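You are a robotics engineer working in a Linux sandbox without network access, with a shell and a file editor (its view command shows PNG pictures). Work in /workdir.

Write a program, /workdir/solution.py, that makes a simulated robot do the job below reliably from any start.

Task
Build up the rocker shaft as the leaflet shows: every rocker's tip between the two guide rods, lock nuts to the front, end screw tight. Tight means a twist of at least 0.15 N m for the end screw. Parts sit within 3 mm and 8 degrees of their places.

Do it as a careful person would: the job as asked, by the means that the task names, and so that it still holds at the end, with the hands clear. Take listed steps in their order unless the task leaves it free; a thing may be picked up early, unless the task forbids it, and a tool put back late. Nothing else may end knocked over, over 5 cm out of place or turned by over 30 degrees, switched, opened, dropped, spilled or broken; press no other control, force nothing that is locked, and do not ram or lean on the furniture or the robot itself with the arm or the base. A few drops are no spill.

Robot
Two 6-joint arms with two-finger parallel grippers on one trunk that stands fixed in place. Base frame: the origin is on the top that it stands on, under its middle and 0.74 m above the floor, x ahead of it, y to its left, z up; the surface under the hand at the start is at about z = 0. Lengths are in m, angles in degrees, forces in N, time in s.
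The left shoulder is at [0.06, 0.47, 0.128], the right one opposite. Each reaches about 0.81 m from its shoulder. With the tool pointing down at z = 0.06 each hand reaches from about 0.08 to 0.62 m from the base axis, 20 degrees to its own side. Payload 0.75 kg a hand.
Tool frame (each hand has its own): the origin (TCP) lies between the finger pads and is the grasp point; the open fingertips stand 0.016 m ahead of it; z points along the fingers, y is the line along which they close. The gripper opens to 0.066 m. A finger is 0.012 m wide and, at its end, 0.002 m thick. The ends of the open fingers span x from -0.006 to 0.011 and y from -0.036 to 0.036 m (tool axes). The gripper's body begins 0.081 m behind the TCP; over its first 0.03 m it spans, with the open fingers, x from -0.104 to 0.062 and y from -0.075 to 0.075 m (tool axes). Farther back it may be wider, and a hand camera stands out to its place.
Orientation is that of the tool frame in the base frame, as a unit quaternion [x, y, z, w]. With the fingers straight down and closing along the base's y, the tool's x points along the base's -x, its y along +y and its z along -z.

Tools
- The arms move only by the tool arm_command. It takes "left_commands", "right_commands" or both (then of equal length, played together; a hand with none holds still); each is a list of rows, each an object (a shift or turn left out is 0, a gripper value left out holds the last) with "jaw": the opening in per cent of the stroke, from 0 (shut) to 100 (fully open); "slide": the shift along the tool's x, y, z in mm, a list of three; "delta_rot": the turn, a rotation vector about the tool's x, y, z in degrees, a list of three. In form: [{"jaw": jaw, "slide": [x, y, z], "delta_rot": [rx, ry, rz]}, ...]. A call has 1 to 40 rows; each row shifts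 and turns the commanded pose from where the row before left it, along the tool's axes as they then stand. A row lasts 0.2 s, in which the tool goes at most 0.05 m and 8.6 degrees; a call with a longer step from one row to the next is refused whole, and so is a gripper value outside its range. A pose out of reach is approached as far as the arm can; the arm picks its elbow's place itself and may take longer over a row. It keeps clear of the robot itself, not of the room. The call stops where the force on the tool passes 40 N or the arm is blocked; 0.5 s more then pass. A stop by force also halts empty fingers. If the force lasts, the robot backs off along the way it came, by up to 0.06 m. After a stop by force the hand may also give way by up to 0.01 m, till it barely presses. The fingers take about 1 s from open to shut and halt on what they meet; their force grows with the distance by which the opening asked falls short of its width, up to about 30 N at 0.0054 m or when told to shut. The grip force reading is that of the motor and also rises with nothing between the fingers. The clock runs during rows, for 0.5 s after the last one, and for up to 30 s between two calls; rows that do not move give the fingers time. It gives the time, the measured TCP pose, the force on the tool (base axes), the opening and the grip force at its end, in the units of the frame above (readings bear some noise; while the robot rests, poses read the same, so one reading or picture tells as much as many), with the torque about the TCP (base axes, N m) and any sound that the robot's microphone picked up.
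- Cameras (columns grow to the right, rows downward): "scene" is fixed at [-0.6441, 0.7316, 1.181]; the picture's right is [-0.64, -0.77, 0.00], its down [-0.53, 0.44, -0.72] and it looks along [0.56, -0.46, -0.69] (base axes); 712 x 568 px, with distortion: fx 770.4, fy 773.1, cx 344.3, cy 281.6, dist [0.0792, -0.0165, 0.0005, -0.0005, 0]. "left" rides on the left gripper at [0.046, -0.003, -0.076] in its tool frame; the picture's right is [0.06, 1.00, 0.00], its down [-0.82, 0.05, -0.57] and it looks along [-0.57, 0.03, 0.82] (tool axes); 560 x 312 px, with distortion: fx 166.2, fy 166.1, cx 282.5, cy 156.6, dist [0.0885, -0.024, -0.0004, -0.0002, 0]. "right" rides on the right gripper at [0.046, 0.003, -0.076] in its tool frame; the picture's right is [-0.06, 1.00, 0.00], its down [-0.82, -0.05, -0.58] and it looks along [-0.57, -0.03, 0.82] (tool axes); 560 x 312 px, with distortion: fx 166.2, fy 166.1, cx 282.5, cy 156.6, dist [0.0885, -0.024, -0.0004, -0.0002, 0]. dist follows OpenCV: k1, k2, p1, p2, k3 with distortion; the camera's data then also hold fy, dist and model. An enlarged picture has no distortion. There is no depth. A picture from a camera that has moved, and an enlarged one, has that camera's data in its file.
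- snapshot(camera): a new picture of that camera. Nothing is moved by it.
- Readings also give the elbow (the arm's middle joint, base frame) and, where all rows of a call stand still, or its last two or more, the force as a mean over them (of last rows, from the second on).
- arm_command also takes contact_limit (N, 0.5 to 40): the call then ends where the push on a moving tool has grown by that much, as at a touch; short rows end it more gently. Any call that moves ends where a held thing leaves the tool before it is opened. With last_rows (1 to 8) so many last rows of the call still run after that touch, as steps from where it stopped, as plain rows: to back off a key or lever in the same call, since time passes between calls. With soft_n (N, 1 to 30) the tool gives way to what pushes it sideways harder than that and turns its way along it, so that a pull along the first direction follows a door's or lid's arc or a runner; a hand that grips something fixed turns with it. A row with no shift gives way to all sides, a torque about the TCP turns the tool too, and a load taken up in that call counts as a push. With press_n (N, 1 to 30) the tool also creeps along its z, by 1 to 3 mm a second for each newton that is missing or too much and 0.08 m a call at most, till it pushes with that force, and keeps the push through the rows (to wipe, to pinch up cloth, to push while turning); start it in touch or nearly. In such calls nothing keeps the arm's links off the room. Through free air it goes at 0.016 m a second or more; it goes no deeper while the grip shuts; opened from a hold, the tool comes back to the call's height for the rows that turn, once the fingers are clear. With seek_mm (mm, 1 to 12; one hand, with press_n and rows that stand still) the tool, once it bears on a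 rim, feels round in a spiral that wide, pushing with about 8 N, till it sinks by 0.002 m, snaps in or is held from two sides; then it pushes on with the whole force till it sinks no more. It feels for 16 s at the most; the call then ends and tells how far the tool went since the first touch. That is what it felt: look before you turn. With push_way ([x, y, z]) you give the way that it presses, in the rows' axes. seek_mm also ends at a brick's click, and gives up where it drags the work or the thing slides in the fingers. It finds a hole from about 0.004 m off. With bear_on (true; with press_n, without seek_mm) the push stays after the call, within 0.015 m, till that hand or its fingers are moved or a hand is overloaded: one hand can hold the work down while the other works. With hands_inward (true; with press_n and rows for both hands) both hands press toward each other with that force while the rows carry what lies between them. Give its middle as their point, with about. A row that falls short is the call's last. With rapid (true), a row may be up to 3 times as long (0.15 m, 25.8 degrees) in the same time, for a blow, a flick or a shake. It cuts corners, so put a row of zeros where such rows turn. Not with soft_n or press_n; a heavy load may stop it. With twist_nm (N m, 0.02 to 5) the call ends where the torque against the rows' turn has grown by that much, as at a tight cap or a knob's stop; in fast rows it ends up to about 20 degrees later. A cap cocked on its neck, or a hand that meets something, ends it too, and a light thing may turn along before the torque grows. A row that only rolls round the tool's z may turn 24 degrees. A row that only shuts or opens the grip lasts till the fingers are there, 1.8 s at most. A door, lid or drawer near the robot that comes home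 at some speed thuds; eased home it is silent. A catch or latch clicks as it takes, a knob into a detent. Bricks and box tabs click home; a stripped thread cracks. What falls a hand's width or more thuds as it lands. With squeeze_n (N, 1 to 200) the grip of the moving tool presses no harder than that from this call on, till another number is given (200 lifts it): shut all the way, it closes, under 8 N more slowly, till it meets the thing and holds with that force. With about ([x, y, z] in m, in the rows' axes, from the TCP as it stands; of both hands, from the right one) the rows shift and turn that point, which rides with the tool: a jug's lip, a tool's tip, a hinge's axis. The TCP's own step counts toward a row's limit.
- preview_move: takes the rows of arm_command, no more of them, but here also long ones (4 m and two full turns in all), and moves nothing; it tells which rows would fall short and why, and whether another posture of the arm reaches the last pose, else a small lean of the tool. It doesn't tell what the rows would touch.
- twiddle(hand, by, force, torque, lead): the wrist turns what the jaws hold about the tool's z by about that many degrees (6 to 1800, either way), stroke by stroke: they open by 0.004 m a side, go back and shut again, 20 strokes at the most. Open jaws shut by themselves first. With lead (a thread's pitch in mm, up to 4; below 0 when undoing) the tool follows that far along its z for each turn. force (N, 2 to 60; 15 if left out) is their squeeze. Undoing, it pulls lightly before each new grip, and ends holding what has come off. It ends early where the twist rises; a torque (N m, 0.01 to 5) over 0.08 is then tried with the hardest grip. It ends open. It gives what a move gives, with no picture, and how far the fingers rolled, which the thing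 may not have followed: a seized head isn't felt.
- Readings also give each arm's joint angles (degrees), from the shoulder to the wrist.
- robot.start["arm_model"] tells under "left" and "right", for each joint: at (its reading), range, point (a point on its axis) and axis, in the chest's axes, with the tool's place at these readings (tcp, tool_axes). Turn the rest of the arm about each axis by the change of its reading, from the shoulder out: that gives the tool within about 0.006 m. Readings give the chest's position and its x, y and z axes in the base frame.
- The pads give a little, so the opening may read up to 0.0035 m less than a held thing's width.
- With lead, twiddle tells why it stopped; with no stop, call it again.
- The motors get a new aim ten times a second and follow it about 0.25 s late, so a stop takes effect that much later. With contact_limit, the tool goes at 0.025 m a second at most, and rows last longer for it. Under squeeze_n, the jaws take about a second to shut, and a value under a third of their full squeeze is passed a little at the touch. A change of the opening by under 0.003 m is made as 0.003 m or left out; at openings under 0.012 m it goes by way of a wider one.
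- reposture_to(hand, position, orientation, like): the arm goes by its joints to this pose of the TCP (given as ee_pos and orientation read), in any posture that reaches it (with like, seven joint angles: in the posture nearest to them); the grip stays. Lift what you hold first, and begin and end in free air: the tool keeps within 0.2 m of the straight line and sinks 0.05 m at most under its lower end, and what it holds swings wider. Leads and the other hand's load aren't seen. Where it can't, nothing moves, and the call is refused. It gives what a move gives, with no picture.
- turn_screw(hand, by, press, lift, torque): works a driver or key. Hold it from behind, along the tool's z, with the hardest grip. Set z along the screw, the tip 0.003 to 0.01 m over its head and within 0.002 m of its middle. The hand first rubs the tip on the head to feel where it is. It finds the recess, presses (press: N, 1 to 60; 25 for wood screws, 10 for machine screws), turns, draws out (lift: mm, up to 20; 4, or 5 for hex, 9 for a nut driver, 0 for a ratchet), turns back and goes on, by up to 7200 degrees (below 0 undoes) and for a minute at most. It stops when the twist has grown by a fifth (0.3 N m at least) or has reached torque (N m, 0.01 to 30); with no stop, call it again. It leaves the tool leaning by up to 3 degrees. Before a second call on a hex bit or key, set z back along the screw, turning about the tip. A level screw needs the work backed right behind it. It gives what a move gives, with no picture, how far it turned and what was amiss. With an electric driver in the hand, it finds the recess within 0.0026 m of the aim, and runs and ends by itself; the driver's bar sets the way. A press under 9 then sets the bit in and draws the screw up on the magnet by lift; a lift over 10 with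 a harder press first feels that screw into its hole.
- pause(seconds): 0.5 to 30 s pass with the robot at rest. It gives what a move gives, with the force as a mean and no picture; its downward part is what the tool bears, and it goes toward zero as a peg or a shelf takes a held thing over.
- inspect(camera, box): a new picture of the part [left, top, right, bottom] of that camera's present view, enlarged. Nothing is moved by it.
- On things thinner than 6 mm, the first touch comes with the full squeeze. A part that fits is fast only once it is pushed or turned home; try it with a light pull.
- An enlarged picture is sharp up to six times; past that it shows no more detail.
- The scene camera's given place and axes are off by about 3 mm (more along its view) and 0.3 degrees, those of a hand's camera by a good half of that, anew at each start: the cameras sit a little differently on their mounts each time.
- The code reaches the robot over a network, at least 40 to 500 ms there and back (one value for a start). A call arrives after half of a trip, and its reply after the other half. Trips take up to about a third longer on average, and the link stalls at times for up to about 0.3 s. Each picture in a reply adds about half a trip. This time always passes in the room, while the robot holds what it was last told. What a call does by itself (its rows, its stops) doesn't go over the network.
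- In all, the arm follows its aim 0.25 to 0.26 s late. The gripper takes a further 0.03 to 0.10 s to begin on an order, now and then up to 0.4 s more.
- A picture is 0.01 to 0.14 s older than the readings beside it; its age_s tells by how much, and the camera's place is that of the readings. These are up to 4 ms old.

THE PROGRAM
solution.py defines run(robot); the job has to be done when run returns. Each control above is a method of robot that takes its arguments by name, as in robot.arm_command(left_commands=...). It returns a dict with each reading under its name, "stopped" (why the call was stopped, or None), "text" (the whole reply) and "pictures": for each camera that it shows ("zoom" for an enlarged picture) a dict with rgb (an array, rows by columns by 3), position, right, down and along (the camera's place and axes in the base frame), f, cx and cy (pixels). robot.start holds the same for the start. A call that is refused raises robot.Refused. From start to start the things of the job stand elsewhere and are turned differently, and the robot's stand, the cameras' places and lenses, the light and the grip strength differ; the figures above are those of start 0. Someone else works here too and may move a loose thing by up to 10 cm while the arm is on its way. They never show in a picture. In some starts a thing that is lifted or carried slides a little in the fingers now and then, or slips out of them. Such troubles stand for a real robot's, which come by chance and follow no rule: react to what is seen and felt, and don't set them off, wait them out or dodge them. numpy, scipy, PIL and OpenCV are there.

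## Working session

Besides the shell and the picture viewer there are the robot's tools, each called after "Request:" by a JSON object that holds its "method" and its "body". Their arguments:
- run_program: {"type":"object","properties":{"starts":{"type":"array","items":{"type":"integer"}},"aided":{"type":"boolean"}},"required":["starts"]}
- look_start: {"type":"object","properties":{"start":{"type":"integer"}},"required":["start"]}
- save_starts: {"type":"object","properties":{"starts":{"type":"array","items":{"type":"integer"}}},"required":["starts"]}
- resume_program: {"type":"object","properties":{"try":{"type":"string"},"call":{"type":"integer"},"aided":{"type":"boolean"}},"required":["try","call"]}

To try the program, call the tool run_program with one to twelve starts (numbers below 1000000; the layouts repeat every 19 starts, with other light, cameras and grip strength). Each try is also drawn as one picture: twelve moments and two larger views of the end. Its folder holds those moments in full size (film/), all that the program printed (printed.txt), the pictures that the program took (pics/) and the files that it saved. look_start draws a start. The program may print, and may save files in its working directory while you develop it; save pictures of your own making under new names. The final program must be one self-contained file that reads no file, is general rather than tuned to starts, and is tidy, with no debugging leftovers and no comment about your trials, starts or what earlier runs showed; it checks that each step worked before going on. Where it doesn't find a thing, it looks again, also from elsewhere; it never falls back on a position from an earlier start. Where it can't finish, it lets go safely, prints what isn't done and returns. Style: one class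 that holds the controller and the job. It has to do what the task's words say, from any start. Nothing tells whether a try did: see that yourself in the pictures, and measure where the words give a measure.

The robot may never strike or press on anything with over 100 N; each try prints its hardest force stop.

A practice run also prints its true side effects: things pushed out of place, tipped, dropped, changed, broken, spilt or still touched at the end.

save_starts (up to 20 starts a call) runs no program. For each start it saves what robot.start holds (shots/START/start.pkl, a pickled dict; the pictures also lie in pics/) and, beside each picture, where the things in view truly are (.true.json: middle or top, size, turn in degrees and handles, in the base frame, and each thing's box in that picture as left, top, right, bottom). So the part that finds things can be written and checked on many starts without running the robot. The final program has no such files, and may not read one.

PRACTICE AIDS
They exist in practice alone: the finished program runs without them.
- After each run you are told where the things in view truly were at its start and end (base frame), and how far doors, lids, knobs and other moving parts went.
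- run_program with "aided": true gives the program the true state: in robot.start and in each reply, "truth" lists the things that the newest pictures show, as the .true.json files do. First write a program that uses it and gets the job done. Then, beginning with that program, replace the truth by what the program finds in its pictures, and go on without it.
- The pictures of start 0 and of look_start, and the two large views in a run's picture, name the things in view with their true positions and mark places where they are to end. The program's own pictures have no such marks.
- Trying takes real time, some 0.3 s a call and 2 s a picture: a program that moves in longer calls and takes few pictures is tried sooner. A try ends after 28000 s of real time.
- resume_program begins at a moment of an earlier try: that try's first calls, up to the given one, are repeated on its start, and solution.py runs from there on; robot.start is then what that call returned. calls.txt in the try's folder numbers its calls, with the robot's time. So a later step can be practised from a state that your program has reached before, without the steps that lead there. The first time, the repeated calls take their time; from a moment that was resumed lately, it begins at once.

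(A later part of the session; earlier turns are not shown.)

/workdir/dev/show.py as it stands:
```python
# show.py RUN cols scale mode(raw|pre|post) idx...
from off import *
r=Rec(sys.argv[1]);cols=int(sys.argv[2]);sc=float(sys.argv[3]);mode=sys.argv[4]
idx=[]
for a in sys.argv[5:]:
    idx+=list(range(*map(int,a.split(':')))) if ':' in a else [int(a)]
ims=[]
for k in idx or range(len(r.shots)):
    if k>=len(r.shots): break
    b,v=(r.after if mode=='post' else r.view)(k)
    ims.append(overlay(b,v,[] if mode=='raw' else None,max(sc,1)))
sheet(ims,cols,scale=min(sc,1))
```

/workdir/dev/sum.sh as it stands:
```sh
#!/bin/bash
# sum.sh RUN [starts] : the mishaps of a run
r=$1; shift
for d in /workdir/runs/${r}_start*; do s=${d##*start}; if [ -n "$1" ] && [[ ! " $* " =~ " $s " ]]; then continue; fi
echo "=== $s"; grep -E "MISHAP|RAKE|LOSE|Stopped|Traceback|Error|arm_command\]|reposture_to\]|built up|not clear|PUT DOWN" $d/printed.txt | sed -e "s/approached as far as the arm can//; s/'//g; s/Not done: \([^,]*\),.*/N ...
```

```bash
cd /workdir/dev; ./sum.sh 047 | cut -c1-150
```

```text
=== 124
   [137 arm_command] stopped in row 6 (right hand): the held thing left the tool; the commanded pose is now the measured one stopped in row 6 (right h
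[137 t=229 v51] MISHAP the arm was stopped [mount, fetch, take_or_rake, pick, shift]
[138 t=230 v51] LOSE pedestal [ 372.8  -113.29   37.94]
[336 t=547 v108] MISHAP the pedestal is not where the hand took it [mount, thread, align, see_held]
[340 t=552 v109] PUT DOWN
   [388 arm_command] stopped in row 7 (left hand): the held thing left the tool; the commanded pose is now the measured one stopped in row 7 (left han
[388 t=630 v123] MISHAP the arm was stopped [mount, fetch, take_or_rake, pick, shift]
[389 t=631 v123] LOSE exhaust [ 76.98 247.24  36.19]
[482 t=781 v151] PUT DOWN
   [676 arm_command] stopped in row 1 (left hand): the held thing left the tool; the commanded pose is now the measured one stopped in row 1 (left han
The rocker shaft is built up and its end screw is tight.
=== 125
[87 t=150 v38] PUT DOWN
[349 t=556 v111] PUT DOWN
[420 t=665 v131] RAKE [112.58  65.     0.  ] exhaust [-10.61 188.28] yaw -100 left cost 9.1 0 lean -46 head 110 [  73.86    8.43  139.34   55.01   58.
[436 t=707 v134] LOSE exhaust [101.99 253.78   0.01]
   [566 arm_command] stopped in row 22 (right hand): the held thing left the tool; the commanded pose is now the measured one heard: thud | stopped in
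[566 t=896 v174] MISHAP the arm was stopped on its way [mount, thread, travel]
[567 t=897 v174] LOSE cap [276.63 -56.08 194.06]
[576 t=905 v180] LOSE cap [61.4  22.34 14.03]
[576 t=905 v180] MISHAP the cap is out of reach [mount, fetch, take_or_rake, rake]
[607 t=940 v201] LOSE cap [53.05 15.03 14.02]
[607 t=940 v201] MISHAP the cap is out of reach [mount, fetch, take_or_rake, rake]
[656 t=990 v239] LOSE cap [ 201.97 -313.58   49.53]
[658 t=990 v241] LOSE cap [ 201.97 -313.58   49.53]
[658 t=990 v241] MISHAP the cap is no longer where it was [mount, fetch, take_or_rake, pick, approach, approach, look]
[722 t=1058 v289] MISHAP the cap is no longer where it was [mount, fetch, take_or_rake, pick, approach, approach, look]
Stopped: the cap is no longer where it was. ND part 14 (cap)
=== 126
[112 t=336 v49] LOSE exhaust [266.65 326.52   0.  ]
[112 t=336 v49] LOSE exhaust [266.65 326.52   0.  ]
[112 t=336 v49] MISHAP the exhaust is no longer where it was [mount, fetch, take_or_rake, pick, approach, approach, look]
[391 t=837 v127] PUT DOWN
[467 t=987 v149] PUT DOWN
   [530 arm_command] stopped in row 7 (right hand): the held thing left the tool; the commanded pose is now the measured one stopped in row 7 (right h
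[530 t=1101 v168] MISHAP the arm was stopped [mount, fetch, take_or_rake, pick, shift]
[531 t=1102 v168] LOSE pedestal [ 267.96 -149.31   39.91]
   [547 arm_command] stopped in row 6 (right hand): the held thing left the tool; the commanded pose is now the measured one stopped in row 6 (right h
[547 t=1129 v175] MISHAP the arm was stopped [mount, fetch, take_or_rake, pick, shift]
[548 t=1130 v175] LOSE pedestal [ 269.28 -154.71   35.54]
   [725 arm_command] stopped in row 3 (left hand): the held thing left the tool; the commanded pose is now the measured one stopped in row 3 (left han
[897 t=1765 v250] MISHAP the key needs another grip [put_key_back, pick, approach, approach]
The rocker shaft is built up and its end screw is tight.
=== 127
[342 t=573 v109] PUT DOWN
[413 t=693 v129] LOSE exhaust [  40.34 -306.07   -0.  ]
[413 t=693 v129] LOSE exhaust [  40.34 -306.07   -0.  ]
[413 t=693 v129] MISHAP the exhaust is no longer where it was [mount, fetch, take_or_rake, pick, approach, approach, look]
[423 t=704 v133] PUT DOWN
[457 t=752 v144] MISHAP the exhaust did not go onto the shaft [mount, thread]
[493 t=804 v154] RAKE [91.92 91.92  0.  ] pedestal [-87.26  77.83] yaw 118 left cost 16.8 0 lean -77 head -100 [  73.5    24.89  125.55   80.01   76.4
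[503 t=827 v157] LOSE pedestal [  4.63 169.69  -0.  ]
   [739 arm_command] stopped in row 1 (right hand): the held thing left the tool; the commanded pose is now the measured one stopped in row 1 (right h
   [758 arm_command] stopped in row 9 (right hand): the held thing left the tool; the commanded pose is now the measured one stopped in row 9 (right h
The rocker shaft is built up and its end screw is tight.
=== 128
[157 t=306 v57] MISHAP the pedestal did not go onto the shaft [mount, thread]
[361 t=636 v117] PUT DOWN
   [379 arm_command] stopped in row 6 (left hand): the held thing left the tool; the commanded pose is now the measured one stopped in row 6 (left han
[379 t=669 v123] MISHAP the arm was stopped on its way [mount, thread, travel]
[380 t=670 v123] LOSE exhaust [309.53 160.4  135.16]
[397 t=692 v131] PUT DOWN
[405 t=713 v132] LOSE exhaust [269.66 349.25  45.1 ]
   [533 arm_command] stopped in row 6 (right hand): the held thing left the tool; the commanded pose is now the measured one stopped in row 6 (right h
[533 t=941 v171] MISHAP the arm was stopped on its way [mount, fetch, put_down, put_down, travel]
[534 t=942 v171] LOSE pedestal [ 135.62 -102.14   68.65]
[662 t=1152 v214] MISHAP the screw needs another grip [set_screw, pick, approach, approach]
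The rocker shaft is built up and its end screw is tight.
=== 129
[382 t=717 v124] PUT DOWN
[447 t=825 v142] RAKE [10.35 38.64  0.  ] intake [87.27 75.36] yaw -78 left cost 10.9 0 lean 36 head -40 [ 73.68   8.37 131.58  62.07  28.21  73.19]
[458 t=853 v145] LOSE intake [ 97.43 114.09  -0.  ]
[837 t=1494 v225] MISHAP the key did not go into its hole [put_key_back, insert]
[920 t=1596 v248] MISHAP the key did not go into its hole [put_key_back, insert]
[925 t=1600 v250] LOSE block [ 227.21 -304.06   -0.02]
[925 t=1600 v250] MISHAP the block is no longer where it was [put_key_back, insert]
[940 t=1631 v259] LOSE block [ 218.35 -310.61   -0.  ]
[940 t=1631 v259] MISHAP the block is no longer where it was [put_key_back, insert]
[981 t=1692 v285] LOSE block [ 213.64 -310.01   -0.  ]
[1033 t=1789 v319] LOSE block [ 204.79 -312.3    -0.  ]
Stopped: the block is no longer where it was. Not done: putting the key back.
[1050 t=1826 v328] MISHAP the block is no longer where it was [clear_hands, put_away, put_key_back, insert]
[1115 t=1916 v372] LOSE block [ 158.3  -309.49   -0.  ]
[1115 t=1916 v372] MISHAP the block is no longer where it was [clear_hands, put_away, put_key_back, insert]
The hands are not clear: the block is no longer where it was.
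=== 130
[280 t=445 v89] MISHAP the intake did not go onto the shaft [mount, thread]
   [672 arm_command] stopped in row 1 (left hand): the held thing left the tool; the commanded pose is now the measured one stopped in row 1 (left han
   [789 arm_command] stopped in row 4 (right hand): the force on the tool passed its limit at 40 N (the readings are from after the stop); the command
[789 t=1224 v207] MISHAP the arm was stopped on its way [put_key_back, insert, travel]
   [790 arm_command]  stops so far: 1, the hardest at 40 N
   [791 reposture_to]  stops so far: 1, the hardest at 40 N
   [792 arm_command]  stops so far: 1, the hardest at 40 N
The rocker shaft is built up and its end screw is tight.
   [819 reposture_to]  stops so far: 1, the hardest at 40 N
=== 131
[391 t=647 v126] PUT DOWN
[437 t=717 v140] PUT DOWN
The rocker shaft is built up and its end screw is tight.
=== 132
[265 t=444 v87] LOSE intake [103.63 142.31  -0.01]
[265 t=444 v87] LOSE intake [103.63 142.31  -0.01]
[265 t=444 v87] MISHAP the intake is no longer where it was [mount, fetch, take_or_rake, pick, approach, approach, look]
[296 t=485 v97] MISHAP the intake did not go onto the shaft [mount, thread]
[381 t=614 v119] PUT DOWN
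[401 t=644 v125] PUT DOWN
[590 t=925 v181] RAKE [125.57 -33.65   0.  ] pedestal [-19.8  -81.06] yaw -81 right cost 9.8 0 lean -52 head 60 [  73.39    9.97  121.77   60.68   62.
[599 t=946 v184] LOSE pedestal [ 105.74 -114.66   -0.  ]
   [773 arm_command] stopped in row 24 (right hand): the held thing left the tool; the commanded pose is now the measured one heard: thud | stopped in
[773 t=1191 v251] MISHAP the arm was stopped on its way [mount, thread, travel]
[774 t=1192 v251] LOSE cap [166.37 -15.43 304.32]
   [854 arm_command] stopped in row 6 (left hand): the held thing left the tool; the commanded pose is now the measured one stopped in row 6 (left han
   [914 arm_command] stopped in row 1 (left hand): the held thing left the tool; the commanded pose is now the measured one stopped in row 1 (left han
The rocker shaft is built up and its end screw is tight.
=== 133
[396 t=728 v124] PUT DOWN
[403 t=740 v126] RAKE [130.   0.   0.] exhaust [ 27.14 169.76] yaw -78 left cost 3.1 0 lean 36 head -100 [ 71.14  10.64 127.82  41.32  61.21  45.86]
[407 t=747 v128] LOSE exhaust [ 27.14 169.76   0.  ]
[407 t=747 v128] MISHAP the exhaust is no longer where it was [mount, fetch, take_or_rake, rake, approach, approach, look]
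[412 t=753 v131] RAKE [130.   0.   0.] exhaust [ 26.78 169.39] yaw -77 left cost 3.1 0 lean 36 head -100 [ 71.13  10.51 127.95  41.51  60.97  46.2 ]
[416 t=761 v133] LOSE exhaust [ 26.78 169.39  -0.  ]
[416 t=761 v133] MISHAP the exhaust is no longer where it was [mount, fetch, take_or_rake, rake, approach, approach, look]
[421 t=768 v136] RAKE [130.   0.   0.] exhaust [ 26.75 169.7 ] yaw -77 left cost 3.1 0 lean 36 head -110 [ 72.47  13.39 123.35  36.95  65.94  42.28]
[430 t=792 v139] LOSE exhaust [156.77 169.78  -0.  ]
[472 t=867 v153] PUT DOWN
   [631 arm_command] stopped in row 6 (left hand): the held thing left the tool; the commanded pose is now the measured one stopped in row 6 (left han
The rocker shaft is built up and its end screw is tight.
=== 134
[330 t=594 v102] PUT DOWN
[416 t=748 v127] PUT DOWN
   [610 arm_command] stopped in row 9 (left hand): the held thing left the tool; the commanded pose is now the measured one stopped in row 9 (left han
The rocker shaft is built up and its end screw is tight.
=== 135
[39 t=79 v23] LOSE cap [ 353.12 -180.43    0.  ]
   [76 arm_command] stopped in row 6 (left hand): the held thing left the tool; the commanded pose is now the measured one stopped in row 6 (left hand
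[76 t=146 v33] MISHAP the arm was stopped [mount, carry_down, slide, slide]
   [418 arm_command] stopped in row 8 (left hand): the held thing left the tool; the commanded pose is now the measured one stopped in row 8 (left han
[418 t=729 v129] MISHAP the arm was stopped [mount, fetch, take_or_rake, pick, shift]
[419 t=730 v129] LOSE exhaust [154.87 284.75  39.22]
[436 t=761 v137] PUT DOWN
The rocker shaft is built up and its end screw is tight.
```

```bash
cd /workdir/dev; cat src/c_find.py
```

```text
    # Finding things.

    def track(self, view, bodies=None):
        """Finds known bodies again and corrects the model; gives those found and those gone."""
        camera_twists = self.twists(self.camera, view.hand)
        matched, gone = [], []
        for body in self.loose(*ORDER, 'block') + [self.jig] if bodies is None else bodies:
            edges = self.edges(view, body)
            if edges.share < (0.6 if bodies is None and not body.mounted else 0.02) or len(edges.points) < 15:
                continue
            if body.hand:
                self.allow_slip(body)
            motion = self.body_twists(body) - camera_twists
            shift = motion[:3] + np.cross(motion[3:].T, edges.points.mean(0)).T
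            sigma = np.sqrt(np.linalg.eigvalsh(shift @ self.covariance @ shift.T)[-1])
            angles = (0,) if body.kind in ROUND + ('jig', 'key') else (0, -4, 4, -8, 8)
            score, pixels = self.match(view, edges, min(1.5 + 3 * sigma, 20) / edges.pixel, angles)
            if not body.mounted and score < 0.8:
                shifted = self.match(view, edges, min(8 + 3 * sigma, 20) / edges.pixel, angles)
                if shifted[0] > max(score + 0.1, PLAIN_MATCH):
                    score, pixels = shifted
                    self.doubt(body, IN_HAND if body.hand else ON_TABLE)
            if score < PLAIN_MATCH:
                gone.append(body)
            else:
                matched.append((body, edges, pixels))
        found = [body for body, _, _ in matched]
        memory = self.remember()
        if found and self.fit(view, found, matched) > BELIEVABLE:
            leap = self.remember(), sum(self.agreement(view, body) for body in found)
            self.go_back_to(memory)                         # the match may have jumped along a straight edge
            self.fit(view, found)
            if leap[1] > sum(self.agreement(view, body) + 0.1 for body in found):
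                self.go_back_to(leap[0])
        return found, gone

    def table_in(self, view, step):
        """A grid of points at about the height of the parts' tops, over as much of the table as a picture shows."""
        corners = self.on_level(view, view.size * [[0, 0], [1, 0], [0, 1], [1, 1]], 14)[:, :2]
        low = np.maximum(corners.min(0), TABLE[0])
        high = np.maximum(np.minimum(corners.max(0), TABLE[1]), low + 20)
        return np.dstack(np.meshgrid(np.arange(low[0], high[0], step), np.arange(low[1], high[1], step), 14.))

    def round_spots(self, view):
        """Pixels with a rim or a ring of a part's size round them, on the table."""
        grid = self.table_in(view, 1)
        pixels = self.project(view, grid)
        field = edge_field(sample(view.smooth, pixels), 1)
        cells = (grid - grid[0, 0])[..., :2]
        score = np.max([np.mean([edge_strength(field, cells + radius * normal, normal)
                                 for normal in circle(1, corners=16)], 0) for radius in (9.7, 13.5)], 0)
        score *= ((pixels > 8) & (pixels < view.size - 8)).all(2)
        peaks = (score == cv2.dilate(score, np.ones((21, 21)))) & (score > 0.5)
        eye = self.camera(view.hand)[0]
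        peaks &= np.linalg.norm((grid - eye)[..., :2], axis=2) < 1.3 * eye[2]
        return pixels[peaks][np.argsort(-score[peaks])[:20]]

    def kinds_by_colour(self, view, pixel):
        """What the part round this pixel can be, by the colour of its top."""
        def ring(radius):
            return sample(view.rgb, self.project(view, level(circle(radius), 0) + self.on_level(view, pixel, 14)))

        table = np.median(np.r_[ring(32), ring(42)], 0)
        tint = tint_of(np.median(ring(11.8), 0), table)
        if tint == 'yellow':
            return ['intake'] if np.mean(colour_of(ring(24), table)[2] > 0.3) > 0.06 else ['collar']
        return [kind for kind in dict.fromkeys(ORDER) if TINTS[kind] == tint]

    def best_pose(self, view, kind, pixel, radius=6., z=0., lies=None):
        """The best match for a thing with its origin at height z and its top within the radius of a pixel's place."""
        best, alike = Record(score=0.), kind in ROUND and not lies
        for yaw in (0,) if alike else range(0, 360, 12):
            body = self.new_body(kind, z * UP, yaw, lies)
            top = body.R[:, 2] * (body.form.height - 8 * bool(lies))
            body.p = self.on_level(view, pixel, z + top[2]) - top
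            spacing = max(4, 3 * view.focal / np.linalg.norm(body.p - self.camera(view.hand)[0]))
            edges = self.edges(view, body, spacing=spacing)
            if edges.share > 0.65:
                score, pixels = self.match(view, edges, radius / edges.pixel, (0,) if alike else (-4, 0, 4))
                if score > best.score:
                    best = Record(score=score, body=body, edges=edges, pixels=pixels)
        return best

    def adopt(self, view, option):
        self.keep(option.body)
        self.fit(view, [option.body], [(option.body, option.edges, option.pixels)])

    def examine(self, hand, kind, spot):
        """Takes a thing that fell into the model if a closer look tells how it lies there.

        It may lie on the table, the jig's plate or the block, or have dropped back into its hole.
        """
        view = self.look_at(hand, spot, 25 + SHAPES[kind].solids[0].size + SHAPES[kind].height / 2)
        blocks, pixel = self.loose('block'), self.project(view, spot)
        floor = max(z for z in (0, 10, 35.5)
                    if not z or self.distance(self.on_level(view, [pixel], z + 8) - 9 * UP, [self.jig] + blocks)[0] < 0)
        best = Record(score=0.)
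        if kind in ORDER:
            best = self.best_pose(view, kind, pixel, 14, floor)
        elif blocks:
            hole = blocks[0].p + blocks[0].R @ IN_BLOCK[kind]
            best = self.best_pose(view, kind, self.project(view, hole + SHAPES[kind].height * UP), 4, hole[2])
        for lies in LYING[kind] if best.score or kind not in ORDER else ():
            option = self.best_pose(view, kind, pixel, 14, floor + lies.height, lies) if best.score < 0.8 else best
            if option.score > best.score + 0.08:
                best = option
        if best.score < FALLEN_MATCH:
            return False
        self.adopt(view, best)
        if kind in (*ROCKERS, 'cap') and not best.body.lies:
            best.body.toppled = self.upside_down(view, best.body)
        if best.body.toppled is None:
            self.forget(best.body)
        return self.knows(best.body)

    def upside_down(self, view, part):
        """Goes by the side of a rocker's dark nut, or by the recess under the cap; None if that is hidden."""
        if part.kind == 'cap':
            marks = level(circle(9.3), part.form.height)
        else:
            marks = np.array(list(product((-27.5, -24.5, -21.5), (-12.5, -11.5, 11.5, 12.5), [13.5])))
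        if not self.visible(view, part.p + marks @ part.R.T, part).all():
            return None
        pixels = self.project(view, part.p + marks @ part.R.T)
        if part.kind == 'cap':
            spokes = pixels - pixels.mean(0)
            lengths = np.linalg.norm(spokes, axis=1, keepdims=True)
            return bool(np.median(measure_edges(view.smooth, pixels, spokes / lengths, lengths.mean() / 8)[1]) > 0.4)
        contrast = np.log(sample(view.rgb, pixels).mean(1) + 4) @ np.sign(marks[:, 1]) / 6
        return bool(contrast < 0) if abs(contrast) > 0.5 else None

    def detect(self, view):
        """Takes the parts that are new in this picture into the model.

        A part that was first seen half hidden may have been mistaken, so a full view overrules that.
        """
        for pixel in self.round_spots(view):
            spot, kinds = self.on_level(view, pixel, 14), self.kinds_by_colour(view, pixel)
            known = next((part for part in self.loose() if np.linalg.norm((part.p - spot)[:2]) < 12), None)
            if known and known.kind in kinds and self.agreement(view, known) > 0.85:
                continue
            everything, best = self.bodies, Record(score=0.)
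            self.forget(known)
            if self.visible(view, spot[None] + 8 * UP)[0] and self.distance(spot[None], self.bodies)[0] > 7:
                best = max([best] + [self.best_pose(view, kind, pixel) for kind in kinds], key=score_of)
            if best.score < SURE_MATCH or known and not self.overrules(view, best, known):
                self.bodies = everything
            elif best.body.kind not in self.fallen:
                self.adopt(view, best)
            elif not self.examine(view.hand, best.body.kind, spot):
                self.bodies = everything

    def overrules(self, view, option, known):
        if option.edges.share < 0.92:
            return False
        if option.body.kind != known.kind and not {option.body.kind, known.kind} == {'pedestal', 'cap'}:
            return True
        edges = self.edges(view, known)
        return option.score > self.match(view, edges, 3 / edges.pixel, (-2, 0, 2))[0] + 0.08

    def patches(self, view, kind):
        """The middles of patches in the colour of this kind that no known body accounts for, the largest first."""
        grid = self.table_in(view, 2)
        pixels = self.project(view, grid)
        free = ((pixels > 0) & (pixels < view.size - 1)).all(2)
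        rgb = sample(view.rgb, pixels)
        free &= tint_of(rgb, np.median(view.rgb, (0, 1))) == TINTS[kind]
        for body in view.limbs + [body for body in self.bodies if body.kind != 'block']:
            if free.any():
                free[free] = ~self.behind(view, grid[free], body, 3)
        solid = cv2.morphologyEx(free.astype(np.uint8), cv2.MORPH_OPEN, np.ones((3, 3)))
        count, labels = cv2.connectedComponents(solid)
        found = sorted((grid[labels == label] for label in range(1, count)), key=len, reverse=True)
        return [points.mean(0) for points in found if 25 < len(points) < 600][:3]

    def update(self, view):
        """Brings the model up to date with a picture of the table."""
        for body in self.track(view)[1]:
            if not body.mounted:
                self.lose(body)
        if not self.the('block'):
            self.detect_block(view)
        self.detect(view)
        for kind in self.missing():
            for spot in self.patches(view, kind) if kind in self.fallen else ():
                if self.examine(view.hand, kind, spot):
                    break

    def lose(self, body):
        """Drops a body that is not where it was from the model, with whatever stood in it."""
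        self.lost_at = self.pose(body)[0] * [1, 1, 0]
        for gone in [body] + (self.loose('screw', 'key') if body.kind == 'block' else []):
            self.forget(gone)

    def wood_in(self, view):
        """The middle of a wooden top in the picture, or None."""
        light, red, yellow = colour_of(view.rgb, np.median(view.rgb, (0, 1)))
        wood = (light > -0.1) & (red > 0.12) & (red < 0.55) & (yellow > 0.22) & (yellow < 0.7)
        width = int(45 * view.focal / (self.camera(view.hand)[0][2] - 36))
        broad = cv2.blur(wood.astype(np.float32), (width, width), borderType=cv2.BORDER_CONSTANT) > 0.72
        return self.on_level(view, np.argwhere(broad).mean(0)[::-1], 36) if broad.any() else None

    def detect_block(self, view):
        """Takes the block into the model, and with it the screw and the key unless they are in use."""
        middle = self.wood_in(view)
        if middle is None or (middle[:2] < TABLE[0]).any() or (middle[:2] > TABLE[1]).any():
            return
        view = self.look_at(view.hand, middle, 120)
        best = Record(score=0.)
        for yaw in range(0, 180, 6):
            block = self.new_body('block', middle * [1, 1, 0] - turn(2, yaw) @ IN_BLOCK['screw'] * [0.5, 0.5, 0], yaw)
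            edges = self.edges(view, block, spacing=8)
            score, pixels = self.match(view, edges, 35 / edges.pixel, (-2, 0, 2))
            if edges.share > 0.6 and score > best.score:
                best = Record(score=score, body=block, edges=edges, pixels=pixels)
        if best.score < PLAIN_MATCH:
            return
        block = best.body
        self.adopt(view, best)
        green = np.argwhere(colour_of(view.rgb, np.median(view.rgb, (0, 1)))[1] < -0.3)[:, ::-1]
        in_use = self.the('key') or 'key' in self.fallen
        if not in_use and len(green) < 50:
            self.forget(block)
            return
        if in_use:
            turned_round = block.R[:, 1] @ self.key_home[:, 1] < 0
        else:
            turned_round = (self.on_level(view, np.median(green, 0), 85) - block.p) @ block.R[:, 1] < -35
        if turned_round:
            block.p, block.R = block.p + block.R @ IN_BLOCK['screw'] * [1, 1, 0], block.R @ turn(2, 180)
            self.doubt(block, ON_TABLE)
        self.key_home = block.R
        for kind, place in IN_BLOCK.items():
            if not self.the(kind) and kind not in self.fallen:
                self.keep(self.new_body(kind, block.p + block.R @ place, yaw_of(block.R)), 6)

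    def find_shaft_top(self, view):
        """A stand-in for the jig with its shaft's top where the picture has it, or None."""
        eye, _ = self.camera(view.hand)
        pixel = (eye[2] - SHAFT_TOP) / view.focal
        normals = np.r_[circle(1), circle(1, corners=16)]
        outline = np.r_[circle(9), circle(4, corners=16)]
        rings = Record(pixels=view.size / 2 + outline / pixel, normals=normals, pixel=pixel)
        score, pixels = self.match(view, rings, view.size[0] / 2, scales=np.geomspace(0.8, 1.3, 9))
        scale = pixels.std(0).mean() / rings.pixels.std(0).mean()
        top = eye + (self.on_level(view, pixels.mean(0), SHAFT_TOP) - eye) / scale
        return self.new_body('jig', top - SHAFT_TOP * UP) if score > SURE_MATCH else None

    def fit_jig(self, view, stand_in):
        """Matches the jig's head and its foot apart, since the camera's tilt is not known yet."""
        def match(jig, heights, radius):
            edges = self.edges(view, stand_in, heights=heights)
            return jig, edges, self.match(view, edges, radius / edges.pixel, range(-6, 7, 3), (0.96, 1, 1.04))[1]

        yaws = [skew + square for skew in (0, 15, -15, 30, -30, 45) for square in (0, 180, 90, 270)]
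        for yaw in [yaw_of(self.jig.R)] if self.jig else yaws:
            memory, stand_in.R = self.remember(), turn(2, yaw)
            jig = self.jig or self.new_body('jig', stand_in.p * [1, 1, 0], yaw)
            if jig is not self.jig:
                self.keep(jig, 30)
            self.fit(view, [jig], [match(jig, (215, 300), 2), match(jig, (-1, 15), 50)], reach=6)
            if self.agreement(view, jig) > 0.75:
                self.jig, jig.mounted = jig, True
                return True
            self.go_back_to(memory)
        return False

    def find_jig(self, hand):
        """Looks straight down on the shaft, which also gives the arm its first calibration."""
        spots = [(x, y, 0) for y in (15, -60, 90) for x in (220, 160, 285)]
        for spot in ([self.jig.p] * 2 if self.jig else []) + spots:
            for radius in (240, 135):
                q = self.pose_above(hand, np.array(spot, float) + 420 * UP)
                if q is None:
                    break
                self.travel(hand, q)
                view = self.look_at(hand, np.array(spot, float), radius)
                stand_in = self.find_shaft_top(view)
                if stand_in is None:
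                    break
                spot = stand_in.p
            else:
                if self.fit_jig(view, stand_in):
                    return
        raise self.Failed('the jig was not found')

    def pose_above(self, hand, eye):
        """Joint readings with the camera at the eye, looking down between the fingers."""
        for swing, lean in sorted(product(range(0, 50, 5), (33, 28, 38)), key=lambda way: way[0] + abs(way[1] - 33)):
            R = leaning(-SIDE[hand] * (90 + swing), lean)
            q = self.reach(hand, eye - R @ self.arms[hand].mount[0], R, 1)
            if q is not None:
                return q
        return None

    def find_leaflet(self):
        """Finds the leaflet's stand, which the arms have to keep clear of, in the scene camera's picture."""
        picture = self.robot.start['pictures']['scene']
        eye, axes = self.read_camera(picture)
        rgb = picture['rgb'].astype(np.float32)
        rim, side = along_segments(np.stack([LEAFLET, np.roll(LEAFLET, -1, 0)], 1), np.ones(4), 0.1)
        onward = rim + (np.roll(LEAFLET, -1, 0) - LEAFLET)[side] / 100
        blank, panel = (LEAFLET[0] + np.array(shares) @ (LEAFLET[[1, 3]] - LEAFLET[0])
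                        for shares in (LEAFLET_BLANK, LEAFLET_PANEL))

        def pixels(points):
            local = (points - eye) @ axes
            flat = local[..., :2] / np.maximum(local[..., 2:], 1)
            flat *= 1 + picture['dist'][0] * np.sum(flat ** 2, -1, keepdims=True)
            return flat * picture['f'] + [picture['cx'], picture['cy']]

        def best_of(spots, yaw, field, gap):
            """Goes by edges with paper inside, the table before the foot, and the dark panel on the paper."""
            R = turn(2, yaw)
            at, ahead, inside, before, white, dark = (pixels(spots[:, None] + points @ R.T) for points in (
                rim, onward, rim + (LEAFLET.mean(0) - rim) * gap / 160, rim[side == 0] - [0, gap, 0], blank, panel))
            normals = (ahead - at)[..., ::-1] * [-1, 1]
            normals /= np.linalg.norm(normals, axis=2, keepdims=True)
            edge = edge_strength(field, at, normals) * sample(paper, inside)
            contrast = np.median(sample(light, white), 1)[:, None] - sample(light, dark)
            scores = edge.mean(1) + 0.5 * (edge[:, side == 0] * sample(table, before)).mean(1)
            scores += sample(paper, white).mean(1) * (0.3 + 0.3 * np.clip(contrast / 0.6, 0, 1).mean(1))
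            scores *= (eye - spots) @ R @ np.cross(LEAFLET[1] - LEAFLET[0], LEAFLET[2] - LEAFLET[1]) > 0
            return Record(score=scores.max(), p=spots[scores.argmax()], yaw=yaw)

        places = np.array(list(product(range(-400, 700, 20), range(-600, 601, 20), [0.])))
        background = np.median(sample(rgb, pixels(places[np.abs(places - [200, 0, 0]).max(1) < 250])), 0)
        light, red, yellow = colour_of(cv2.GaussianBlur(rgb, (0, 0), 1), background)
        paper, table = (np.pad(mask[1:-1, 1:-1], 1).astype(np.float32)
                        for mask in ((red + yellow > 0.12) & (light > -0.5), red + yellow < 0.12))
        coarse, fine = (edge_field(np.sqrt(rgb + 8), blur) for blur in (4, 1))
        guesses = sorted((best_of(places, yaw, coarse, 20) for yaw in range(0, 360, 6)), key=score_of)
        around = np.array(list(product(range(-36, 37, 3), range(-36, 37, 3), [0.])))
        best = max((best_of(guess.p + around, guess.yaw + more, fine, 8)
                    for guess in guesses[-12:] for more in range(-3, 4)), key=score_of)
        if best.score > 0.8:
            self.bodies.append(self.new_body('leaflet', best.p, best.yaw))

    def missing(self):
        """The kinds of things that the job still needs and the model doesn't have."""
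        wanted, known = ORDER + ['block', 'screw', 'key'], [body.kind for body in self.bodies]
        return [kind for kind in dict.fromkeys(wanted) if known.count(kind) < wanted.count(kind)]

    def look_over(self, hand, q):
        if q is not None:
            self.travel(hand, q, None if self.held(hand) else STROKE)
            for box in TILES:
                self.update(self.photograph(hand, box))

    def survey(self, x):
        """Both hands look the table over from high up, each from its own side."""
        for hand in SIDE:
            self.take_turn(hand)
            for y in (80, 220, 360):
                p = np.array([x, SIDE[hand] * y, 330.])
                self.look_over(hand, self.reach(hand, p, leaning(-SIDE[hand] * 90, 22)))

    def search(self, what, found):
        """Looks round where a thing was lost, and then everywhere, till found() gives something."""
        spot, self.lost_at = self.lost_at, None
        for aside in () if spot is None else (70, -50):
            hand = 'left' if spot[1] > 0 else 'right'
            if self.missing():
                self.take_turn(hand)
                self.look_over(hand, self.pose_above(hand, spot + [0, SIDE[hand] * aside, 400]))
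        for x in (*SURVEY_LINES, None):
            result = found()
            if result:
                return result
            if x:
                self.survey(x)
            if spot is not None:                            # it may have been knocked over
                self.fallen.update(kind for kind in self.missing() if kind in ORDER)
        raise self.Failed(f'{what} was not found')
```

```bash
cd /workdir/runs/047_start129; grep -v '^\s*$' printed.txt | awk '/MARK put_key_back/{f=1} f' | cut -c1-175 | head -62
```

```text
[746 t=1360 v201] MARK put_key_back 
[746 t=1360 v201] PICK key [202.06  52.59] yaw -53 right cost 10.0 36 lean -50 head -0 [ 57.94  23.91  47.22  47.82  87.19 -63.96]
[750 t=1379 v202]  track key ok p [202.16  52.43 265.42] axis [ 0.73 -1.21] yaw -52.7 agree 0.88   jig [202.23  52.54]
[751 t=1382 v202]  slide [215.54  34.48 360.13] err [ 0.31 -0.65 -0.14 -0.28  0.37  0.03] F=[-1.2, -1.7, 1.5] T=[-0.01, -0.06, -0.1] w=35.8 g=0.1
[752 t=1382 v203]  track key ok p [202.2   52.44 265.44] axis [ 0.66 -1.2 ] yaw -52.6 agree 0.91   jig [202.23  52.54]
[753 t=1384 v203]  slide [209.1   42.91 351.74] err [ 0.78 -0.61 -2.14 -0.37  0.09  0.13] F=[2.4, 0.6, 4.9] T=[-0.09, 0.14, 0.08] w=35.8 g=0.1
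[756 t=1388 v203]  settle [ 0.54 -0.3  -2.45 -0.37  0.09  0.13] -> [ 0.96 -0.06 -0.37  0.23 -0.1  -0.23] 3 moves
[757 t=1389 v203]  jaws 0 F=[3.3, 5.9, 7.1] T=[-0.23, -0.02, 0.01] w=14.8 g=33.1
[759 t=1391 v204]  track key ok p [205.11  49.19 280.21] axis [-2.64  3.23] yaw -52.6 agree 0.84 inhand [65.5  -0.57 60.61] jig [202.23  52.54]
[761 t=1398 v205]  track block ok p [ 226.34 -305.74   -0.01] axis [-0.  0.] yaw -85.5 agree 1.00   jig [202.23  52.54]
[762 t=1398 v206]  track key ok p [ 226.57 -304.35   54.61] axis [0.12 0.22] yaw -84.1 agree 0.94 inhand [65.8  -0.41 60.55] jig [202.23  52.54]
[762 t=1398 v206]  track block unseen p [ 226.34 -305.74   -0.01] axis [-0.  0.] yaw -85.5 agree 0.00   jig [202.23  52.54]
[763 t=1398 v207]  track key ok p [ 226.43 -303.05   54.63] axis [ 0.15 -0.66] yaw -83.6 agree 0.85 inhand [65.04 -0.41 61.61] jig [202.23  52.54]
[763 t=1398 v207]  track block unseen p [ 226.34 -305.74   -0.01] axis [-0.  0.] yaw -85.5 agree 0.00   jig [202.23  52.54]
[764 t=1402 v207]  nudge z 43.0 err [-1.27 -0.72 -0.83 -0.26  0.26 -0.59] F=[0.4, 1.7, 3.9] T=[-0.02, 0.16, 0.12] w=14.8 g=33.1
[765 t=1403 v207]  settle [-1.27 -0.72 -4.83 -0.26  0.26 -0.59] -> [-0.81 -0.02 -0.22 -0.15 -0.69 -0.36] 1 moves
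[766 t=1403 v208]  track block ok p [ 226.33 -305.82   -0.01] axis [0. 0.] yaw -85.5 agree 1.00   jig [202.23  52.54]
[767 t=1405 v208]  nudge z 34.5 err [-0.17 -0.11 -0.7  -0.47 -1.14 -0.87] F=[-0.7, 1.3, 3.0] T=[-0.04, 0.15, 0.05] w=14.8 g=32.7
[768 t=1406 v208]  nudge z 32.0 err [-1.46  0.41 -1.52  0.21 -0.02 -0.49] F=[4.4, -3.3, 4.6] T=[-0.1, 0.2, 0.07] w=14.8 g=32.5
[769 t=1408 v208]  nudge z 32.0 err [-2.11 -1.27 -1.52 -0.21 -0.48 -0.17] F=[-1.5, -3.7, 8.8] T=[-0.2, -0.09, 0.14] w=14.8 g=32.6
[770 t=1408 v209]  track block ok p [ 226.33 -305.82   -0.01] axis [0. 0.] yaw -85.5 agree 1.00   jig [202.23  52.54]
[771 t=1410 v209]  nudge z 32.0 err [-2.68  0.56 -3.39 -0.81 -0.12 -0.67] F=[-4.7, -4.4, 14.2] T=[-0.35, -0.08, -0.06] w=14.8 g=33.4
[772 t=1411 v209]  nudge z 32.0 err [-2.94 -0.22 -3.45  0.06  0.46 -0.3 ] F=[5.1, -2.3, 7.4] T=[0.19, -0.05, 0.15] w=14.8 g=33.1
[773 t=1412 v209]  nudge z 32.0 err [-3.06 -0.63 -3.46 -0.02  0.53 -0.26] F=[-0.4, -0.4, 14.9] T=[-0.09, 0.26, 0.07] w=14.8 g=33.1
[774 t=1414 v209]  nudge z 32.0 err [-3.13 -0.81 -3.46 -0.02  0.53 -0.26] F=[3.1, 2.3, 10.6] T=[-0.05, 0.04, -0.01] w=14.8 g=33.1
[775 t=1415 v209]  nudge z 32.0 err [-3.3  -0.89 -3.49 -0.2   0.78 -0.4 ] F=[0.8, 3.7, 11.8] T=[0.13, 0.03, -0.1] w=14.8 g=33.3
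[776 t=1416 v209]  nudge z 32.0 err [-3.4  -0.6  -3.51 -0.31  0.8  -0.3 ] F=[2.1, 3.9, 11.2] T=[0.13, -0.01, -0.16] w=14.8 g=33.0
[777 t=1418 v209]  nudge z 32.0 err [-3.31 -0.22 -3.33 -0.45  0.5  -0.08] F=[2.0, 1.5, 12.1] T=[0.13, 0.03, 0.02] w=14.8 g=33.0
[778 t=1419 v209]  nudge z 32.0 err [-3.55 -0.66 -3.26 -0.62  0.38  0.14] F=[-3.6, -6.2, 14.7] T=[-0.17, 0.0, 0.18] w=14.8 g=33.1
[779 t=1419 v210]  track key ok p [ 228.32 -304.36   34.53] axis [-0.06  0.23] yaw -85.4 agree 0.97 inhand [65.77  0.09 59.92] jig [202.23  52.54]
[779 t=1419 v210]  track block ok p [ 226.59 -305.12   -0.01] axis [0. 0.] yaw -85.4 agree 0.95   jig [202.23  52.54]
[781 t=1422 v211]  track key ok p [ 226.79 -302.01   50.72] axis [0.27 0.17] yaw -85.1 agree 0.94 inhand [65.6   0.06 60.31] jig [202.23  52.54]
[781 t=1422 v211]  track block unseen p [ 226.59 -305.13   -0.01] axis [0. 0.] yaw -85.4 agree 0.00   jig [202.23  52.54]
[782 t=1422 v212]  track key ok p [ 227.   -300.06   51.01] axis [ 0.21 -0.66] yaw -85.2 agree 0.96 inhand [64.75  0.05 61.74] jig [202.23  52.54]
[782 t=1422 v212]  track block ok p [ 226.56 -305.19   -0.01] axis [0. 0.] yaw -85.4 agree 1.00   jig [202.23  52.54]
[783 t=1426 v212]  nudge z 43.0 err [ 0.62  0.59 -0.82  0.17 -0.52 -0.92] F=[-6.3, 2.3, -1.1] T=[0.02, -0.02, -0.2] w=14.8 g=32.5
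[784 t=1427 v212]  settle [ 0.62  0.59 -4.82  0.17 -0.52 -0.92] -> [-0.21  0.05 -0.86 -0.2   0.13 -2.42] 1 moves
[785 t=1427 v213]  track block ok p [ 226.58 -305.17   -0.01] axis [0. 0.] yaw -85.4 agree 1.00   jig [202.23  52.54]
[786 t=1430 v213]  nudge z 34.5 err [-1.43  0.36 -0.15  0.11  0.69 -0.39] F=[6.4, 0.6, -2.1] T=[0.0, -0.05, 0.16] w=14.8 g=33.2
[787 t=1431 v213]  nudge z 32.0 err [-1.75 -1.56 -2.15 -0.36 -0.06 -0.04] F=[-1.5, -1.1, 6.5] T=[-0.2, -0.1, -0.08] w=14.8 g=33.0
[788 t=1432 v213]  nudge z 32.0 err [-1.88 -2.6  -2.19 -0.54 -0.11  0.03] F=[-1.7, -2.2, 8.5] T=[-0.24, -0.01, -0.08] w=14.8 g=33.3
[789 t=1432 v214]  track block ok p [ 226.61 -305.2    -0.01] axis [0. 0.] yaw -85.4 agree 1.00   jig [202.23  52.54]
[790 t=1434 v214]  nudge z 32.0 err [-1.93 -1.31 -3.42 -1.13  0.27 -0.47] F=[-2.7, -2.5, 9.0] T=[-0.29, 0.09, -0.04] w=14.8 g=33.1
[791 t=1435 v214]  nudge z 32.0 err [-1.68 -1.65 -3.44 -1.2   0.19 -0.51] F=[-1.1, -2.2, 8.7] T=[-0.12, 0.06, -0.08] w=14.8 g=32.8
[792 t=1436 v214]  nudge z 32.0 err [-1.59 -2.15 -3.37 -1.38  0.15 -0.8 ] F=[-4.0, -1.4, 7.5] T=[-0.15, -0.01, -0.15] w=14.8 g=33.2
[793 t=1438 v214]  nudge z 32.0 err [-1.85 -1.96 -3.38 -0.87  0.79  0.16] F=[4.1, -1.2, 8.8] T=[0.0, 0.04, 0.15] w=14.8 g=33.4
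[794 t=1439 v214]  nudge z 32.0 err [-1.78 -2.37 -3.47 -1.34  0.03  0.87] F=[-1.9, -1.0, 15.9] T=[-0.3, 0.04, -0.04] w=14.8 g=33.2
[795 t=1440 v214]  nudge z 32.0 err [-2.13 -2.6  -3.48 -1.43  0.31  0.48] F=[1.0, -0.4, 12.5] T=[-0.15, 0.26, -0.07] w=14.8 g=32.9
[796 t=1441 v214]  nudge z 32.0 err [-2.4  -2.87 -3.39 -1.47  0.49  0.47] F=[0.3, -1.4, 15.2] T=[-0.1, 0.3, 0.07] w=14.8 g=33.3
[797 t=1442 v214]  nudge z 32.0 err [-2.65 -3.24 -3.41 -1.58  0.6   0.44] F=[-0.8, -1.0, 15.1] T=[0.05, 0.3, 0.16] w=14.8 g=32.8
[798 t=1442 v215]  track key ok p [ 228.46 -306.61   35.43] axis [-0.41  0.85] yaw -85.2 agree 0.95 inhand [66.82  0.45 56.88] jig [202.23  52.54]
[798 t=1442 v215]  track block ok p [ 226.72 -304.89   -0.02] axis [0. 0.] yaw -85.4 agree 0.92   jig [202.23  52.54]
[800 t=1446 v216]  track key ok p [ 227.72 -306.16   51.64] axis [-0.48  0.76] yaw -85.1 agree 0.97 inhand [66.93  0.47 56.82] jig [202.23  52.54]
[800 t=1446 v216]  track block unseen p [ 226.72 -304.89   -0.02] axis [0. 0.] yaw -85.4 agree 0.00   jig [202.23  52.54]
[801 t=1446 v217]  track key ok p [ 227.95 -306.41   51.93] axis [-0.59  0.83] yaw -84.6 agree 0.87 inhand [67.11  0.52 56.46] jig [202.23  52.54]
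[801 t=1446 v217]  track block ok p [ 226.7  -304.92   -0.02] axis [0. 0.] yaw -85.4 agree 1.00   jig [202.23  52.54]
[802 t=1450 v217]  nudge z 43.0 err [-0.69  1.1  -0.53  0.62  0.39 -2.29] F=[-4.4, -2.1, 0.0] T=[0.07, 0.13, -0.01] w=14.8 g=32.9
[803 t=1451 v217]  settle [-0.69  1.1  -4.53  0.62  0.39 -2.29] -> [-1.21 -0.31  0.22  0.27 -0.14 -0.17] 1 moves
[804 t=1451 v218]  track block ok p [ 226.73 -304.92   -0.02] axis [0. 0.] yaw -85.4 agree 1.00   jig [202.23  52.54]
[805 t=1453 v218]  nudge z 34.5 err [ 0.2  -0.92 -0.66 -0.16 -0.76 -0.44] F=[0.4, 0.3, 4.7] T=[-0.22, 0.05, -0.07] w=14.8 g=32.2
[806 t=1454 v218]  nudge z 32.0 err [-0.26 -1.44 -3.02 -0.65 -0.16 -0.76] F=[0.1, 0.4, 9.3] T=[-0.14, 0.19, -0.07] w=14.8 g=33.3
[807 t=1455 v218]  nudge z 32.0 err [-0.77 -1.38 -3.19 -0.54  0.62 -0.32] F=[4.2, 1.7, 5.6] T=[0.09, 0.2, 0.03] w=14.8 g=33.4
```

```bash
cd /workdir/dev; python3 show.py 047_start129 3 0.9 post 204 205 206 207 208 209 210 211 214
```

```text
(no output)
```

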